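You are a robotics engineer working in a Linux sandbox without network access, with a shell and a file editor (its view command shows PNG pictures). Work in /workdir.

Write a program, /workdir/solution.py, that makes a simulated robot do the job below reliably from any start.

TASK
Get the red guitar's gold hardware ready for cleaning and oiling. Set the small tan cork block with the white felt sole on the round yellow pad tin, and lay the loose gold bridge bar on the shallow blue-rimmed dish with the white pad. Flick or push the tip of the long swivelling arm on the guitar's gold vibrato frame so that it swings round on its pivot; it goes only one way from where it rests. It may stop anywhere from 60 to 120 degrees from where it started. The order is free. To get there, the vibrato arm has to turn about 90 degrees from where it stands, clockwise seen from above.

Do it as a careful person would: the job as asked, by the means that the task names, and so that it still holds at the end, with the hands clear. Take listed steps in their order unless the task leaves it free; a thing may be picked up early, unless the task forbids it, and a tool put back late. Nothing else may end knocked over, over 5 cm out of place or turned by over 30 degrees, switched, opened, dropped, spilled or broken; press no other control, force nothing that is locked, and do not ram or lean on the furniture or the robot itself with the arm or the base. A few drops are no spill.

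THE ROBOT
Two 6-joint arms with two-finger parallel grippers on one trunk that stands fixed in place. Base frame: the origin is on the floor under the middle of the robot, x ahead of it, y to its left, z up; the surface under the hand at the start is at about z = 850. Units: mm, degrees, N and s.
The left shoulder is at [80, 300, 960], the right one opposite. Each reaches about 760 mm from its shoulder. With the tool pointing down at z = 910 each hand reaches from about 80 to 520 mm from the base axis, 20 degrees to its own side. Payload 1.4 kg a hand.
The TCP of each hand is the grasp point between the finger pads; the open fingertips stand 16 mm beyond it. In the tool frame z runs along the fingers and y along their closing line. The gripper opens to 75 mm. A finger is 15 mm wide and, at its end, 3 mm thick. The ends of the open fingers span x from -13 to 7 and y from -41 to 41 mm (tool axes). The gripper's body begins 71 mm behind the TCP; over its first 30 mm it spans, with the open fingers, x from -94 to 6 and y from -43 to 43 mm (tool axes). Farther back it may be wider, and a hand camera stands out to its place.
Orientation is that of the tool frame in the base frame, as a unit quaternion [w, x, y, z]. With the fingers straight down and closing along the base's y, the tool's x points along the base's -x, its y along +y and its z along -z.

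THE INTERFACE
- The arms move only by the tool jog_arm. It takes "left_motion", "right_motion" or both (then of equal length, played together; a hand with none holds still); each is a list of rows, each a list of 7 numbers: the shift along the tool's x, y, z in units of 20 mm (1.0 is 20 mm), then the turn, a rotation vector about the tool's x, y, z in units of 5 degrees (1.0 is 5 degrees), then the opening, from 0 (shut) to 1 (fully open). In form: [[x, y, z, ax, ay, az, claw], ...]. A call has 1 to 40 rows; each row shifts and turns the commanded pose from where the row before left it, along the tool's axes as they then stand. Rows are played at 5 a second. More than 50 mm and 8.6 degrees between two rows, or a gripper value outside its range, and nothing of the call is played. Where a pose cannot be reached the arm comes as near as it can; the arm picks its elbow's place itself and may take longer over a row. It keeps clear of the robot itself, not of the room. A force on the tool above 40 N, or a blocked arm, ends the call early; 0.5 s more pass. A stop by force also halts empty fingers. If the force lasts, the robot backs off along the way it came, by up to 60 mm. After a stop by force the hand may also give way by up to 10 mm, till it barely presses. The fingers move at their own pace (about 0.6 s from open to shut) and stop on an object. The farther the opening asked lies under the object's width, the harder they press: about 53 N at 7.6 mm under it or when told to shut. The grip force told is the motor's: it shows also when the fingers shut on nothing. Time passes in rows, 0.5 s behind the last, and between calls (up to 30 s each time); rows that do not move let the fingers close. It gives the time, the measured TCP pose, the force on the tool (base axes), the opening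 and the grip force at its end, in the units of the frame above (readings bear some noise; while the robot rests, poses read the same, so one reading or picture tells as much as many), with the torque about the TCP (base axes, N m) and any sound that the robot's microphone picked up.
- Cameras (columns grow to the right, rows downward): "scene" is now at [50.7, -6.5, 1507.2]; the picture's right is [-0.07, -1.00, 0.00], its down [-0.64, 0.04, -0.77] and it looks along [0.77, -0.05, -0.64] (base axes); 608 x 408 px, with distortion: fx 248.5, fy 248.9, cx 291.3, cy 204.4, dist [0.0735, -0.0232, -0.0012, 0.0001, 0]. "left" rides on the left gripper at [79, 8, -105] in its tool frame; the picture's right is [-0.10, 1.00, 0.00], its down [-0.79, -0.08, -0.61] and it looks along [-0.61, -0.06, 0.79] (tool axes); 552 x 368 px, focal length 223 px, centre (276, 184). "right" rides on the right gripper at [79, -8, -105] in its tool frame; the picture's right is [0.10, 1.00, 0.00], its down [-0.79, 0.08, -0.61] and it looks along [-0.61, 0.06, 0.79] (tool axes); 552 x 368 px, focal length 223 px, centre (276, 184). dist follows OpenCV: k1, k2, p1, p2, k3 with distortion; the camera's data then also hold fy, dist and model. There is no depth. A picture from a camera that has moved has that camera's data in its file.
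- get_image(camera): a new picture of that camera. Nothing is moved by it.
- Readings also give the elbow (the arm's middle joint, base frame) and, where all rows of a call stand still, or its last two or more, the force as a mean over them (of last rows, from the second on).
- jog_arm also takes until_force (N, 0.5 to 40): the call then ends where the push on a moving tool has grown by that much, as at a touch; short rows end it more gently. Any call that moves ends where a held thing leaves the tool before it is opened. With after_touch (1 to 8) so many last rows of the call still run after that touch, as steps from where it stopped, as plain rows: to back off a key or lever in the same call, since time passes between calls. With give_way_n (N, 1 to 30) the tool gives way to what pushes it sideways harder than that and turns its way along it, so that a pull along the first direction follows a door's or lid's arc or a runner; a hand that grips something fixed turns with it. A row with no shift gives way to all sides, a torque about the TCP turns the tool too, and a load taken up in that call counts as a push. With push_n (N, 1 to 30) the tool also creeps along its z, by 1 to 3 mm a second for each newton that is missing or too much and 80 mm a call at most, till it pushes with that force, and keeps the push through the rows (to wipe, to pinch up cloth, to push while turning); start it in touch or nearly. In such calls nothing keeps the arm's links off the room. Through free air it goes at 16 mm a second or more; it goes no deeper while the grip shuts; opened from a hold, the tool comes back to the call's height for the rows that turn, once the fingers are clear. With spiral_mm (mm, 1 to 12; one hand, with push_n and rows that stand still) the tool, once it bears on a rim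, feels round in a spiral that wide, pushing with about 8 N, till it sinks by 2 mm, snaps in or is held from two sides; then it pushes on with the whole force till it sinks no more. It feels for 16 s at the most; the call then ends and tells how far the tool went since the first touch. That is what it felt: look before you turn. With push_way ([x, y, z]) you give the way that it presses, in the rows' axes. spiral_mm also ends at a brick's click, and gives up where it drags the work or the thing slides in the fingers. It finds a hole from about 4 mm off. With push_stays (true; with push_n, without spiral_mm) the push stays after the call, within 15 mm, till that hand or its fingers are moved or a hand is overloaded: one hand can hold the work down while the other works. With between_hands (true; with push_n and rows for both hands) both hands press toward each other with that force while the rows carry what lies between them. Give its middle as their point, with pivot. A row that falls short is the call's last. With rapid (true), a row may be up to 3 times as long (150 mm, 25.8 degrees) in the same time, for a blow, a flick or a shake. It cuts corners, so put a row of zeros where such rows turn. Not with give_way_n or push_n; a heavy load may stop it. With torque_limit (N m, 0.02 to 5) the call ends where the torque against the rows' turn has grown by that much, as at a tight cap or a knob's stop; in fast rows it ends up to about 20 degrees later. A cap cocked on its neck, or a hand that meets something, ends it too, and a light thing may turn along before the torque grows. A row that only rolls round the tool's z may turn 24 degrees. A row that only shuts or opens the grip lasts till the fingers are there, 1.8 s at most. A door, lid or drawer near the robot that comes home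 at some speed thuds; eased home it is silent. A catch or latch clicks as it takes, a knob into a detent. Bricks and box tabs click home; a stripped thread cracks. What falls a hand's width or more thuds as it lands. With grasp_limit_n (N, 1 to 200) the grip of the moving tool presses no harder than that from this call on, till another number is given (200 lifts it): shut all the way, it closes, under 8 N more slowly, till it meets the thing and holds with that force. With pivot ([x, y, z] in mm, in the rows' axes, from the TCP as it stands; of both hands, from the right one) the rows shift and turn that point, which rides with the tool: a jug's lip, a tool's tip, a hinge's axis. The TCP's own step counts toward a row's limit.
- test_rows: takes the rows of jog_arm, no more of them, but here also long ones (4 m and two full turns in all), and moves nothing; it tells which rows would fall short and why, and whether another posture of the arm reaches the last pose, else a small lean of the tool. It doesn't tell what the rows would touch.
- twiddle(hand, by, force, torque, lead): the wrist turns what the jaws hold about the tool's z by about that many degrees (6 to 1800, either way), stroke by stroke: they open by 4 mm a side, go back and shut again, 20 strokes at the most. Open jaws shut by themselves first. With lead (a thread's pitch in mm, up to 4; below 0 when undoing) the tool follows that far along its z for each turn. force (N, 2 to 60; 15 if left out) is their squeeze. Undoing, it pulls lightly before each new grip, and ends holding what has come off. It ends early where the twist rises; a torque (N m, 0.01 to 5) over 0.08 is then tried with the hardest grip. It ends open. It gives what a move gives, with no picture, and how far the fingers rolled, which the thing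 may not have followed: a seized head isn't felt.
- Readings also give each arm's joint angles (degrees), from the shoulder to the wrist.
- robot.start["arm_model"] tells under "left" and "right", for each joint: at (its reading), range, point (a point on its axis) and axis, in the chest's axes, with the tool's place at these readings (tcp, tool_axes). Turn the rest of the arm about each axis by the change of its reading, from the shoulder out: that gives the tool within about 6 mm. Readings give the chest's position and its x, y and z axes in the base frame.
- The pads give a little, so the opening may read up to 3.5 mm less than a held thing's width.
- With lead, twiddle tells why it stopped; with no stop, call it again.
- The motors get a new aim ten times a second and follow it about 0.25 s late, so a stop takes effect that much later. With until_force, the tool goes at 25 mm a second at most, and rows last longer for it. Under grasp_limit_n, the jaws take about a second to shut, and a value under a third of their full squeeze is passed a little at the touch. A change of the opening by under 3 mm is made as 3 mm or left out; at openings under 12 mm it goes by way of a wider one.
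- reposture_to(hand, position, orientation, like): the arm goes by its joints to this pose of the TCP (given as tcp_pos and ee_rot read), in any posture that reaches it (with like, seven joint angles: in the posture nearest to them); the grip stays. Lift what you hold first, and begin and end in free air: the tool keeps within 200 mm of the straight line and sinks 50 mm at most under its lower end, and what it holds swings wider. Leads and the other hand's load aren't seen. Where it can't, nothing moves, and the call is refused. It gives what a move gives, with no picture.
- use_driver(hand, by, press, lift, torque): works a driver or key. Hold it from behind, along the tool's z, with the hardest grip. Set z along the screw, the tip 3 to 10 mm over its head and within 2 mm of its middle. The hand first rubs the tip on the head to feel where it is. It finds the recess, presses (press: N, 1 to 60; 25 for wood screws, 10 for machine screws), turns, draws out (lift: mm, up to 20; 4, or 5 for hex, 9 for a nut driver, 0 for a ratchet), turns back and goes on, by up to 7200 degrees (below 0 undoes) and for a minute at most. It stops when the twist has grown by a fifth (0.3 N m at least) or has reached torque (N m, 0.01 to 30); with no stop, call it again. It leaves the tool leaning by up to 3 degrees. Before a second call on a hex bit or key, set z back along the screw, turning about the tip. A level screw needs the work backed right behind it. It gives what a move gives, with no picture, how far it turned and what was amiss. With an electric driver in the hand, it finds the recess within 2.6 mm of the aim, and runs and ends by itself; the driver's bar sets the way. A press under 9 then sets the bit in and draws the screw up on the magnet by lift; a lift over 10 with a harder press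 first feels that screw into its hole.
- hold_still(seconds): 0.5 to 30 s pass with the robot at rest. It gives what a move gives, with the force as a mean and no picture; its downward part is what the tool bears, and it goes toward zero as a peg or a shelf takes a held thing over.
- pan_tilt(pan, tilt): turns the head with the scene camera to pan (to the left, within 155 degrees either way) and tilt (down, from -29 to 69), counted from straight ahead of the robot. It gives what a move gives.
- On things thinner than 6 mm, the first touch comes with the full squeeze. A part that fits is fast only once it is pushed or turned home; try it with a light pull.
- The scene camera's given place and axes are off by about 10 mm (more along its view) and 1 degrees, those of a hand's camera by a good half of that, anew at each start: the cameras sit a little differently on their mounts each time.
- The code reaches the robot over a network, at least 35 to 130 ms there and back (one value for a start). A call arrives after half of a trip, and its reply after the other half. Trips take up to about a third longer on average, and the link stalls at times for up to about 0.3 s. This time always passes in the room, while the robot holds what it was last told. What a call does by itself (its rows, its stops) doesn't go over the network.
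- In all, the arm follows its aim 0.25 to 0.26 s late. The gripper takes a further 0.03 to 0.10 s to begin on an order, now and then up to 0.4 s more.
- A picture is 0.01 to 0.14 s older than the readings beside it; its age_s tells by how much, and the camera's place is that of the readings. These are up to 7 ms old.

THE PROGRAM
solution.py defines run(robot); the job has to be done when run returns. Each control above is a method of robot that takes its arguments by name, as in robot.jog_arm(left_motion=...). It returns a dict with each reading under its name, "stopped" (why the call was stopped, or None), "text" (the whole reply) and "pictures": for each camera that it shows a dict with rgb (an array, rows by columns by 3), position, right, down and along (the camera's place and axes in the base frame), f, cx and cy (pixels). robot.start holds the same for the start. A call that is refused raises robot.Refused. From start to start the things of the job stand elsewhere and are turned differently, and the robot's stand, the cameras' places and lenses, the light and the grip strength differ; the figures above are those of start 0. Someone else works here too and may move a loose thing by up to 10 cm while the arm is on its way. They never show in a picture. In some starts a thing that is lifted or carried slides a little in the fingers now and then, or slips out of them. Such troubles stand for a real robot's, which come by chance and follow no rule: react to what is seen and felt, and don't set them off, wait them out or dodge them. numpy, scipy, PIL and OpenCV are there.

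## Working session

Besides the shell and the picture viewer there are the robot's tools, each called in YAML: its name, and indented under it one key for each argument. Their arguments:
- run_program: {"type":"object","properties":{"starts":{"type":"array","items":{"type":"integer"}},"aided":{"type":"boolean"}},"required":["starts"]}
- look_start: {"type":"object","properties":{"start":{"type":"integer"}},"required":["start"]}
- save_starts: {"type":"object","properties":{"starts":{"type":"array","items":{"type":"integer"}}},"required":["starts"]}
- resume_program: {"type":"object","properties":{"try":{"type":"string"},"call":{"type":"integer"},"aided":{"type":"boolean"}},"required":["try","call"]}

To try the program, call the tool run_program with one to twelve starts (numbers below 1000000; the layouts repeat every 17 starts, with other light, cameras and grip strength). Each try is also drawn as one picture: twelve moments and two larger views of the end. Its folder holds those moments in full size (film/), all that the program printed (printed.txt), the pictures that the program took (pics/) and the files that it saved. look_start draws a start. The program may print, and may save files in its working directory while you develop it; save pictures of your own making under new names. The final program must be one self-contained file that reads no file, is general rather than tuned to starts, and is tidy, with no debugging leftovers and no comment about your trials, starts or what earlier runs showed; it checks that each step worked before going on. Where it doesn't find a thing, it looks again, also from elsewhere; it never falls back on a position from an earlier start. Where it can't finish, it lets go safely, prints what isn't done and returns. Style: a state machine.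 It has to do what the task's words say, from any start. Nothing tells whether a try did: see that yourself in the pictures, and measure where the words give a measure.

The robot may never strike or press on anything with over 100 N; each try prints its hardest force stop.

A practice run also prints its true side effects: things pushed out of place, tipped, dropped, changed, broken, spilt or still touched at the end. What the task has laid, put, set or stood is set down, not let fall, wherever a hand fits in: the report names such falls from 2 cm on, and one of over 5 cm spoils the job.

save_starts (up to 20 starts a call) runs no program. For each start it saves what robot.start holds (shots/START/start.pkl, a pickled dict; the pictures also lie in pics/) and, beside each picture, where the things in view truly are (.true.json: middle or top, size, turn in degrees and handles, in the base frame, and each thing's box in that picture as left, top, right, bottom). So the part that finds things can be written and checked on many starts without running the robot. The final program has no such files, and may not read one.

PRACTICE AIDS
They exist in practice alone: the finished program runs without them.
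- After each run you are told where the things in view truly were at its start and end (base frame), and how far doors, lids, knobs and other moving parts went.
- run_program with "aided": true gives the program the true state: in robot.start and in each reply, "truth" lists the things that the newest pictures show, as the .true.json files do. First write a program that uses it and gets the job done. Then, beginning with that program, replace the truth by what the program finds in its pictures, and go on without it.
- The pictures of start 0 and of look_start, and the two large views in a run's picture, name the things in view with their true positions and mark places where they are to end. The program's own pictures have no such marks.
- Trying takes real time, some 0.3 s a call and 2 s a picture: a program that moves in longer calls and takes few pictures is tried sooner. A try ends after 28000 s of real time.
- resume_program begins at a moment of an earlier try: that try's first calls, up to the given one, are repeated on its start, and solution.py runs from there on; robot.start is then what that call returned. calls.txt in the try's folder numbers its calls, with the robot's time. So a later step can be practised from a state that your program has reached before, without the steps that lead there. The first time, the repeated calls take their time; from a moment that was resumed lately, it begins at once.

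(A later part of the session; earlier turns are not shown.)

```bash
cd /workdir; sed -n 961,1438p solution.py
```

```text
            break
        pick = pose @ grip
        cost = awkwardness + strain(arm, pick) + crowding(pick, span, others)
        if cost < least:
            goal, goal_cost = plan_goal(arm, grip, span, pick, place, others, least - cost)
            if goal is not None:
                best, least = Transfer(arm.hand, grip, span, goal), cost + goal_cost
    return best


def hover_over(arm, grasp, height):
    """A pose above a grasp, tilted outward as far as the arm needs to get there."""
    outward = turn(2, heading(grasp[:3, 3] - arm_base(arm.hand)))
    for tilt in range(0, 40, 3):
        pose = shift(z=height) @ grasp
        pose[:3, :3] = (outward @ turn(1, -tilt) @ outward.T @ pose)[:3, :3]
        if arm.margin(pose) > 3.0 and inverse(arm.hand, pose)[2] > 24.0:
            break
    return pose


def push_pose(arm, vibrato, swing, aside=0.0):
    """The pose in which the fingers' edge lies against the vibrato arm's tip, or aside of it.

    The hand lies on its side, so that its camera clears the guitar. The farther away the tip
    is, the flatter the hand is held and the less it overlaps the tip. Also returns that
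    stretch, which is infinite beyond reach.
    """
    tip = arm_tip(vibrato, swing)
    outward = heading(tip - arm_base(arm.hand))
    for stretch in np.arange(0.0, 1.4, 0.02):
        overlap, pitch, hook = np.array([23.0, 26.0, 7.0]) - stretch * np.array([9.0, 14.0, 14.0])
        pose = aimed(tip, outward + hook, pitch, 90.0) @ shift(-10.0 - aside, 0.0, overlap - FINGERTIP)
        if min(inverse(arm.hand, pose)[2], arm.read_joints(pose)[2]) > 42.0 - 24.0 * stretch:
            return pose, stretch
    return pose, np.inf


def vibrato_lookouts(hand, vibrato, swing):
    """Tool poses that show the arm's whole arc from above, and its tip from close by."""
    def facing(point, back, aside, up, yaw):
        outward = heading(point - arm_base(hand))
        back += max(0.0, np.linalg.norm((point - arm_base(hand))[:2]) - back - 700.0)
        return aimed(point + apply(turn(2, outward), (-back, aside, up)), outward + yaw, 20.0, 80.0)

    return (facing(apply(vibrato @ turn(2, -50.0), (65.0, -28.0, 0.0)), 100.0, 15.0, 100.0, 8.0),
            facing(arm_tip(vibrato, swing), 30.0, -15.0, 50.0, 5.0))


# ---------------------------------------------------------------------------- the job

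class State(Enum):
    """Each state is the method of Job that has its name; it returns the next state."""
    (CALIBRATE, SURVEY, SEARCH, CHOOSE, AIM, PUSH, GAUGE,
     REACH, GRASP, CARRY, PLACE, FINISH, DONE) = range(13)


BENCH = ((300.0, 625.0), (-560.0, 560.0))
GUITAR_AREA = ((600.0, 1000.0), (-450.0, 450.0))
HEAD_POSES = ((0.0, 46.0), (20.0, 50.0), (-20.0, 50.0), (0.0, 36.0))
# For the left hand: x, y, z, direction, pitch and roll. The right hand mirrors them.
PARK = (330.0, 420.0, 990.0, 20.0, 80.0, 0.0)
SWEEP = ((380.0, 260.0, 960.0, -10.0, 82.0, 0.0), (450.0, 190.0, 950.0, -20.0, 72.0, 45.0),
         (480.0, 130.0, 990.0, -28.0, 55.0, 85.0), (560.0, 170.0, 1030.0, -15.0, 35.0, 40.0),
         (500.0, 230.0, 1000.0, -5.0, 45.0, -10.0), (520.0, 110.0, 950.0, -30.0, 58.0, -30.0),
         (410.0, 130.0, 990.0, -18.0, 62.0, -80.0))
# The least contrast of a true find, in a picture of the head and in one of a hand.
LEAST_CONTRAST = {BLOCK: (0.48, 0.35), BAR: (0.45, 0.48), TIN: (0.28, 0.24), DISH: (0.17, 0.22)}
FAINT, CLEAR = 0.55, 1.5                    # contrasts, in shares of the least one
LEAST_ON_PLACE = {BLOCK: 0.5, BAR: 0.12}    # little is needed where no lookalike can lie
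LOOKALIKES = {BAR: (BLOCK, TIN), TIN: (BLOCK,)}
CENTRED = 14.0                  # how far off its place's middle a thing may end
SWING_AIM, SWING_GOOD = 82.0, (70.0, 112.0)
PUSH_HEIGHTS = (2.5, 4.5, 0.0)  # of the fingers over the tip: the next one after each miss
MOST_TRIES = 12


def station(hand, x, y, z, direction, pitch, roll):
    side = SIDE[hand]
    return aimed((x, side * y, z), side * direction, pitch, side * roll)


def around(pose, radius):
    x, y = pose[:2, 3]
    return (x - radius, x + radius), (y - radius, y + radius)


class Job:
    def __init__(self, robot):
        self.robot = robot
        self.calibration = Calibration(robot.start)
        self.arms = {hand: Arm(robot, hand, self.calibration) for hand in HANDS}
        self.things = {}                            # the pose of each kind as last seen
        self.clear_finds = {}                       # its pose as last seen beyond doubt
        self.decoys = {kind: [] for kind in KINDS}  # finds that did not bear out
        self.doubted = None                         # a find that the closest look did not confirm
        self.overview = None                        # the newest picture of the head
        self.vibrato, self.swing = None, 0.0
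        self.tries = Counter()
        self.kind = self.transfer = self.arm = None

    def run(self):
        state = State.CALIBRATE
        while state is not State.DONE:
            try:
                state = getattr(self, state.name.lower())()
            except self.robot.Refused as refusal:
                print(f"A call was refused: {refusal}")
                state = State.DONE if state is State.FINISH else State.FINISH

    # ------------------------------------------------------------------ seeing

    def look_with_head(self, pan, tilt):
        self.robot.pan_tilt(pan=pan, tilt=tilt)
        picture = self.robot.get_image(camera="scene")["pictures"]["scene"]
        return self.calibration.correct(View("scene", picture))

    def hulls(self, *kinds):
        return [apply(self.things[kind], kind.hull) for kind in kinds if kind in self.things]

    def find(self, kind, view, region, hidden=(), least_visible=0.3, strictness=1.0):
        """Look for a thing in a view and note its pose; False if it does not show there."""
        hidden = list(hidden) + self.hulls(*LOOKALIKES.get(kind, ()))
        fit = find_thing(kind, view, region, TABLE_Z, hidden)
        for base in PLACES.values() if kind in PLACES else ():
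            at, radius = self.things.get(base), base.size[0] / 2
            if at is not None and (base is PLACES[kind] or gap(fit.pose, at) < radius + 10.0):
                on_top = find_thing(kind, view, around(at, 25.0), TABLE_Z + base.size[2], hidden)
                if gap(on_top.pose, at) < radius - 5.0 and on_top.merit > 0.75 * fit.merit:
                    fit = on_top
        clearness = fit.contrast / LEAST_CONTRAST[kind][view.camera in HANDS]
        if clearness < strictness or fit.visible < least_visible:
            return False
        self.things[kind] = fit.pose
        if clearness > CLEAR and fit.visible > 0.7:
            self.clear_finds[kind] = fit.pose
        return True

    def sure_of(self, kind):
        """Whether a thing was seen beyond doubt about where it is thought to be."""
        return kind in self.clear_finds and gap(self.clear_finds[kind], self.things[kind]) < 30.0

    def spot(self, kind, view, least_visible=0.3):
        """Find a thing anywhere on the bench, passing over decoys.

        A clear find counts as a decoy only after several failures, and any decoy gets one
        more chance if nothing else shows.
        """
        if not self.find(kind, view, BENCH, (), least_visible):
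            return False
        failures = sum(gap(self.things[kind], pose) < 20.0 for pose in self.decoys[kind])
        failures -= 3 * self.sure_of(kind)
        hidden = [apply(pose, kind.hull) for pose in self.decoys[kind]]
        if failures > 0 and not self.find(kind, view, BENCH, hidden, least_visible) and failures > 1:
            del self.things[kind]
        return kind in self.things

    def spot_on_place(self, kind, view):
        """Whether a thing that was handled shows on the middle of its place; notes its pose."""
        base = PLACES.get(kind)
        if base not in self.things or not self.tries[kind]:
            return False
        at = self.things[base]
        hidden = self.hulls(*LOOKALIKES.get(kind, ()))
        fit = find_thing(kind, view, around(at, 25.0), TABLE_Z + base.size[2], hidden)
        if fit.contrast < LEAST_ON_PLACE[kind] or fit.visible < 0.8 or gap(fit.pose, at) >= CENTRED:
            return False
        self.things[kind] = fit.pose
        return True

    def stayed(self, view, tolerance):
        """Whether the thing shows about where it was seen; after a clear find a faint one will do."""
        kind, expected = self.kind, self.things[self.kind]
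        strictness = FAINT if self.sure_of(kind) else 1.0
        if self.find(kind, view, around(expected, 30.0), strictness=strictness):
            if self.things[kind][:2, 0] @ expected[:2, 0] < 0:
                self.things[kind] = self.things[kind] @ turn(2, 180.0)
            step = step_between(expected, self.things[kind])
            if np.linalg.norm(step[:3]) < tolerance and abs(step[5]) < tolerance:
                return True
        self.things[kind] = expected
        return False

    def in_place(self, kind):
        base = PLACES[kind]
        return (kind in self.things and base in self.things
                and gap(self.things[kind], self.things[base]) < CENTRED)

    def free_spot(self):
        """A bare place on the bench that both hands reach."""
        xs, ys = np.meshgrid(np.arange(280.0, 560.0, 4.0), np.arange(-220.0, 220.0, 4.0))
        pixels = self.overview.project(np.dstack([xs, ys, np.full(xs.shape, TABLE_Z + 6.0)]))
        tints = self.overview.tints
        bare = sample(np.hypot(tints.red, tints.yellow), pixels) < 0.16
        for kind, pose in self.things.items():
            bare &= np.hypot(xs - pose[0, 3], ys - pose[1, 3]) > kind.size[0] / 2
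        room = 4.0 * cv2.distanceTransform(np.pad(bare, 1).astype(np.uint8), cv2.DIST_L2, 5)
        merit = 10.0 * np.minimum(room[1:-1, 1:-1], 60.0) - np.hypot(xs - 400.0, ys)
        return xs.flat[merit.argmax()], ys.flat[merit.argmax()], TABLE_Z

    # ------------------------------------------------------------------ moving

    def park(self, but=None):
        """Take the hands, open, out of the way and out of the head's sight."""
        for hand, arm in self.arms.items():
            if arm is not but and gap(arm.pose, station(hand, *PARK)) > 25.0:
                arm.opening = FULL_OPENING
                arm.travel(station(hand, *PARK))

    def obstacles(self):
        return [(kind.size, pose) for kind, pose in self.things.items() if kind is not self.kind]

    def destinations(self):
        """The top of the thing's place and, for a hand that falls short of it, a free spot."""
        base = PLACES[self.kind]
        return self.things[base][:3, 3] + base.size[2] * UP, self.free_spot()

    def plan(self):
        for place in self.destinations():
            transfer = plan_transfer(self.arms.values(), self.kind, self.things[self.kind],
                                     place, self.obstacles())
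            if transfer is not None:
                return transfer
        return None

    def redirect(self):
        """Give the held thing a new goal; False if the arm reaches none."""
        arm, transfer = self.arm, self.transfer
        for place in self.destinations():
            goal, _ = plan_goal(arm, transfer.grip, transfer.span, arm.pose, place, self.obstacles())
            if goal is not None:
                transfer.goal = goal
                return True
        return False

    def holding(self):
        """Whether the shut fingers stand apart by the thing's width."""
        return self.arm.opening == 0.0 and abs(self.arm.width - self.transfer.span + 1.0) < 6.0

    def let_go(self):
        """Set down what is held where it is, open the fingers and rise."""
        arm, transfer = self.arm, self.transfer
        if self.holding():
            foot = (arm.pose @ np.linalg.inv(transfer.grip))[2, 3]
            ground = transfer.goal[2, 3] if gap(arm.pose, transfer.goal) < 40.0 else TABLE_Z
            arm.settle(shift(z=ground - 1.5 - foot) @ arm.pose, 2.5, tries=2, stride=5.0)
        if arm.opening == 0.0:
            arm.grip(transfer.opening)
        foot = (arm.pose @ np.linalg.inv(transfer.grip))[2, 3]
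        low = shift(z=TABLE_Z + 5.0 - foot) @ arm.pose
        arm.move(shift(z=CARRY + 10.0) @ low, hover_over(arm, low, HOVER + 10.0), stride=20.0)
        arm.grip(FULL_OPENING)

    # ------------------------------------------------------------------ states: overview

    def calibrate(self):
        """Take pictures from varied postures of both arms and adjust everything to them."""
        calibration = self.calibration
        self.tries["calibration"] += 1
        for arm in self.arms.values():
            arm.move(shift(z=max(0.0, TRAVEL_Z - arm.pose[2, 3])) @ arm.pose)
        self.park()
        for hand, arm in self.arms.items():
            views = []
            for pose in SWEEP:
                arm.travel(shift(x=30.0 * (self.tries["calibration"] - 1)) @ station(hand, *pose))
                views.append(arm.look())
            calibration.sight_fingers(views)
            for view in views:
                calibration.add(calibration.correct(view))
            self.park()
        calibration.add(self.look_with_head(*HEAD_POSES[0]))
        if np.median(calibration.solve()) < 20 and self.tries["calibration"] < 2:
            return State.CALIBRATE
        return State.SURVEY

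    def survey(self):
        """Find everything afresh; a place under its thing stays there unless it shows elsewhere."""
        self.park()
        missing = list(KINDS)
        for pan, tilt in HEAD_POSES:
            view = self.overview = self.look_with_head(pan, tilt)
            if self.vibrato is None:
                fit = find_vibrato(view, GUITAR_AREA, self.swing)
                self.vibrato = fit.pose if fit.contrast > 0.22 else None
            for kind in list(missing):
                covered = any(base is kind and thing not in missing and self.in_place(thing)
                              for thing, base in PLACES.items())
                if covered:
                    self.find(kind, view, BENCH, self.hulls(kind), strictness=CLEAR)
                if covered or self.spot_on_place(kind, view) or self.spot(kind, view):
                    missing.remove(kind)
            if not missing and self.vibrato is not None:
                return State.CHOOSE
        for kind in missing:
            self.things.pop(kind, None)
        return State.SEARCH

    def search(self):
        """Look for what the head did not find with the hands' cameras; failing that, retry decoys."""
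        self.tries["search"] += 1
        if self.tries["search"] > 3:
            return State.CHOOSE
        for (hand, arm), pose in itertools.product(self.arms.items(), SWEEP):
            self.park(but=arm)
            arm.travel(station(hand, *pose))
            view = arm.look()
            if self.vibrato is None:
                fit = find_vibrato(view, GUITAR_AREA, self.swing)
                self.vibrato = fit.pose if fit.merit > 0.35 else None
            found = [kind in self.things or self.spot(kind, view, 0.8) for kind in KINDS]
            if all(found) and self.vibrato is not None:
                return State.CHOOSE
        dismissed = [kind for kind in KINDS if kind not in self.things and self.decoys[kind]]
        for kind in dismissed:
            self.decoys[kind].clear()
        return State.SURVEY if dismissed else State.CHOOSE

    def choose(self):
        """Take up what is not done yet; a thing that resists three tries waits for the other."""
        if self.vibrato is not None and self.swing < SWING_GOOD[0] and self.tries["swing"] < MOST_TRIES:
            return State.AIM
        for kind in sorted(PLACES, key=lambda kind: self.tries[kind] // 3):
            if (kind in self.things and PLACES[kind] in self.things and not self.in_place(kind)
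                    and self.tries[kind] < MOST_TRIES):
                self.kind = kind
                return State.REACH
        return State.FINISH

    def finish(self):
        """Leave the hands empty and clear, and tell what is not done."""
        if self.transfer is not None and self.arm.opening == 0.0:
            self.let_go()
        self.park()
        for kind, base in PLACES.items():
            if not self.in_place(kind):
                print(f"Not done: the {kind.name} is not on the {base.name}.")
        if not SWING_GOOD[0] <= self.swing <= SWING_GOOD[1]:
            print("Not done: the vibrato arm is not seen to stand about 90 degrees round.")
        return State.DONE

    # ------------------------------------------------------------------ states: vibrato arm

    def aim(self):
        """Look at the vibrato from close by, with the hand that reaches its tip best."""
        self.tries["swing"] += 1
        arm = self.arm = min(self.arms.values(),
                             key=lambda one: push_pose(one, self.vibrato, self.swing)[1])
        self.park(but=arm)
        views, arm.opening = [], PUSH_OPENING
        for pose in vibrato_lookouts(arm.hand, self.vibrato, self.swing):
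            arm.travel(pose)
            views.append(arm.look())
            self.calibration.add(views[-1])
        self.calibration.solve()
        fit = refit_vibrato(views, self.vibrato, self.swing)
        self.vibrato = fit.pose if fit.contrast > 0.25 else None
        if self.vibrato is None or np.isinf(push_pose(arm, self.vibrato, self.swing)[1]):
            return State.SURVEY
        return State.PUSH

    def push(self):
        """Lower the fingers beside the tip and lead it along its arc, as far as they reach.

        They press a little into the tip at first, where its lever is short and the arm yields.
        """
        arm = self.arm
        vibrato = shift(z=PUSH_HEIGHTS[self.tries["miss"] % len(PUSH_HEIGHTS)]) @ self.vibrato
        beside, first_stretch = push_pose(arm, vibrato, self.swing, aside=14.0)
        arm.move(shift(z=30.0) @ beside, shift(z=-3.0) @ beside, stride=10.0)
        if arm.settle(beside @ shift(9.0), 2.0, tries=7) < 6.0:
            for swing in np.linspace(self.swing, SWING_AIM, int((SWING_AIM - self.swing) / 4.0) + 2):
                pose, stretch = push_pose(arm, vibrato, swing, aside=-4.0 * ramp(swing, 60.0, 10.0))
                if stretch > max(0.9, first_stretch + 0.1) or arm.settle(pose, 3.0, 3, 4.0) > 12.0:
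                    break
        away = arm.pose @ shift(-10.0, 0.0, -6.0)
        arm.move(away, away @ shift(z=-28.0), shift(z=30.0) @ away @ shift(z=-28.0), stride=10.0)
        return State.GAUGE

    def gauge(self):
        """Measure how far the arm has swung, from more places while that is unclear."""
        arm, views, before = self.arm, [], self.swing
        for guess in (60.0, 90.0, 20.0):
            for pose in vibrato_lookouts(arm.hand, self.vibrato, guess)[::-1]:
                arm.move(pose)
                views.append(arm.look())
            self.swing, contrast = measure_swing(views, self.vibrato)
            if contrast > 0.12:
                break
        self.tries["miss"] += self.swing < before + 8.0
        return State.SURVEY

    # ------------------------------------------------------------------ states: pick and place

    def reach(self):
        """Hover over the thing and look at it, if need be from its sides; plan anew if it moved."""
        kind = self.kind
        self.tries[kind] += 1
        self.transfer, expected = self.plan(), self.things[kind]
        if self.transfer is not None and self.tries[kind] <= MOST_TRIES:
            arm = self.arm = self.arms[self.transfer.hand]
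            self.park(but=arm)
            for yaw in (0.0, 30.0, -30.0):
                arm.travel(hover_over(arm, expected @ turn(2, yaw) @ self.transfer.grip, HOVER))
                view = arm.look()
                if self.stayed(view, 10.0):
                    if yaw:
                        arm.move(hover_over(arm, expected @ self.transfer.grip, HOVER))
                    return State.GRASP
                if self.find(kind, view, around(expected, 30.0)) and self.sure_of(kind):
                    return State.REACH
                self.things[kind] = expected
        self.decoys[kind].append(expected)
        return State.SURVEY

    def grasp(self):
        """Look once more from just above the thing, then go down and grip it.

        If that look fails, a clear find has to be confirmed anew from higher up to go on.
        """
        arm, kind, transfer = self.arm, self.kind, self.transfer
        expected, height = self.things[kind], kind.size[2] - kind.pinch + 10.0
        arm.settle(shift(z=height) @ expected @ transfer.grip, 3.0, stride=15.0)
        confirmed = self.doubted is not None and gap(self.doubted, expected) < 6.0
        if not (self.stayed(arm.look(), 6.0) or (confirmed and self.sure_of(kind))):
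            self.doubted = expected
            self.let_go()
            return State.REACH
        self.doubted, arm.opening = None, transfer.opening
        if arm.settle(self.things[kind] @ transfer.grip, tries=6, stride=6.0) < 6.0:
            arm.grip(0.0)
            if self.holding():
                transfer.grip = np.linalg.solve(self.things[kind], arm.pose)
                return State.CARRY
        self.decoys[kind].append(self.things[kind])
        self.let_go()
        return State.SURVEY

    def carry(self):
        """Lift the thing clear of whatever lies on the way, and carry it while it is felt."""
        arm, transfer = self.arm, self.transfer
        ends = arm.pose, transfer.goal @ transfer.grip
        path, lift = carry_path(arm.hand, *ends, 0.0), CARRY
        for other, pose in self.things.items():
            if other is not self.kind and min(gap(pose, step) for step in path) < 100.0:
                lift = max(lift, pose[2, 3] - TABLE_Z + other.size[2] + 13.0)
        path = carry_path(arm.hand, *ends, TABLE_Z + lift + transfer.grip[2, 3])
        if arm.settle(path[0], 4.0, 2, stride=12.0) < 12.0 and self.holding():
            if arm.move(*path[1:], stride=20.0) and self.holding():
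                return State.PLACE
        self.let_go()
        return State.SURVEY

    def place(self):
        """Check that the place is still there, centre the thing over it and set it down."""
        arm, kind, transfer, base = self.arm, self.kind, self.transfer, PLACES[self.kind]
        if transfer.goal[2, 3] > TABLE_Z:
            view = arm.look()
            self.things[kind] = view.tool @ np.linalg.inv(transfer.grip)
            near, wide = around(transfer.goal, 20.0), around(transfer.goal, 120.0)
            if not (self.find(base, view, near, self.hulls(kind))
                    or self.find(base, view, wide, self.hulls(kind), strictness=CLEAR)):
                self.find(base, self.look_with_head(*HEAD_POSES[0]), wide)
            if gap(self.things[base], transfer.goal) < 15.0:
                transfer.goal[:2, 3] = self.things[base][:2, 3]
            elif self.tries[kind] < MOST_TRIES and self.redirect():
                self.tries[kind] += 1
                return State.CARRY
            else:
                transfer.goal[2, 3] = TABLE_Z
        arm.settle(shift(z=8.0) @ transfer.goal @ transfer.grip, 3.0, 3)
        self.let_go()
        self.things[kind] = transfer.goal
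        return State.SURVEY


def run(robot):
    Job(robot).run()
```

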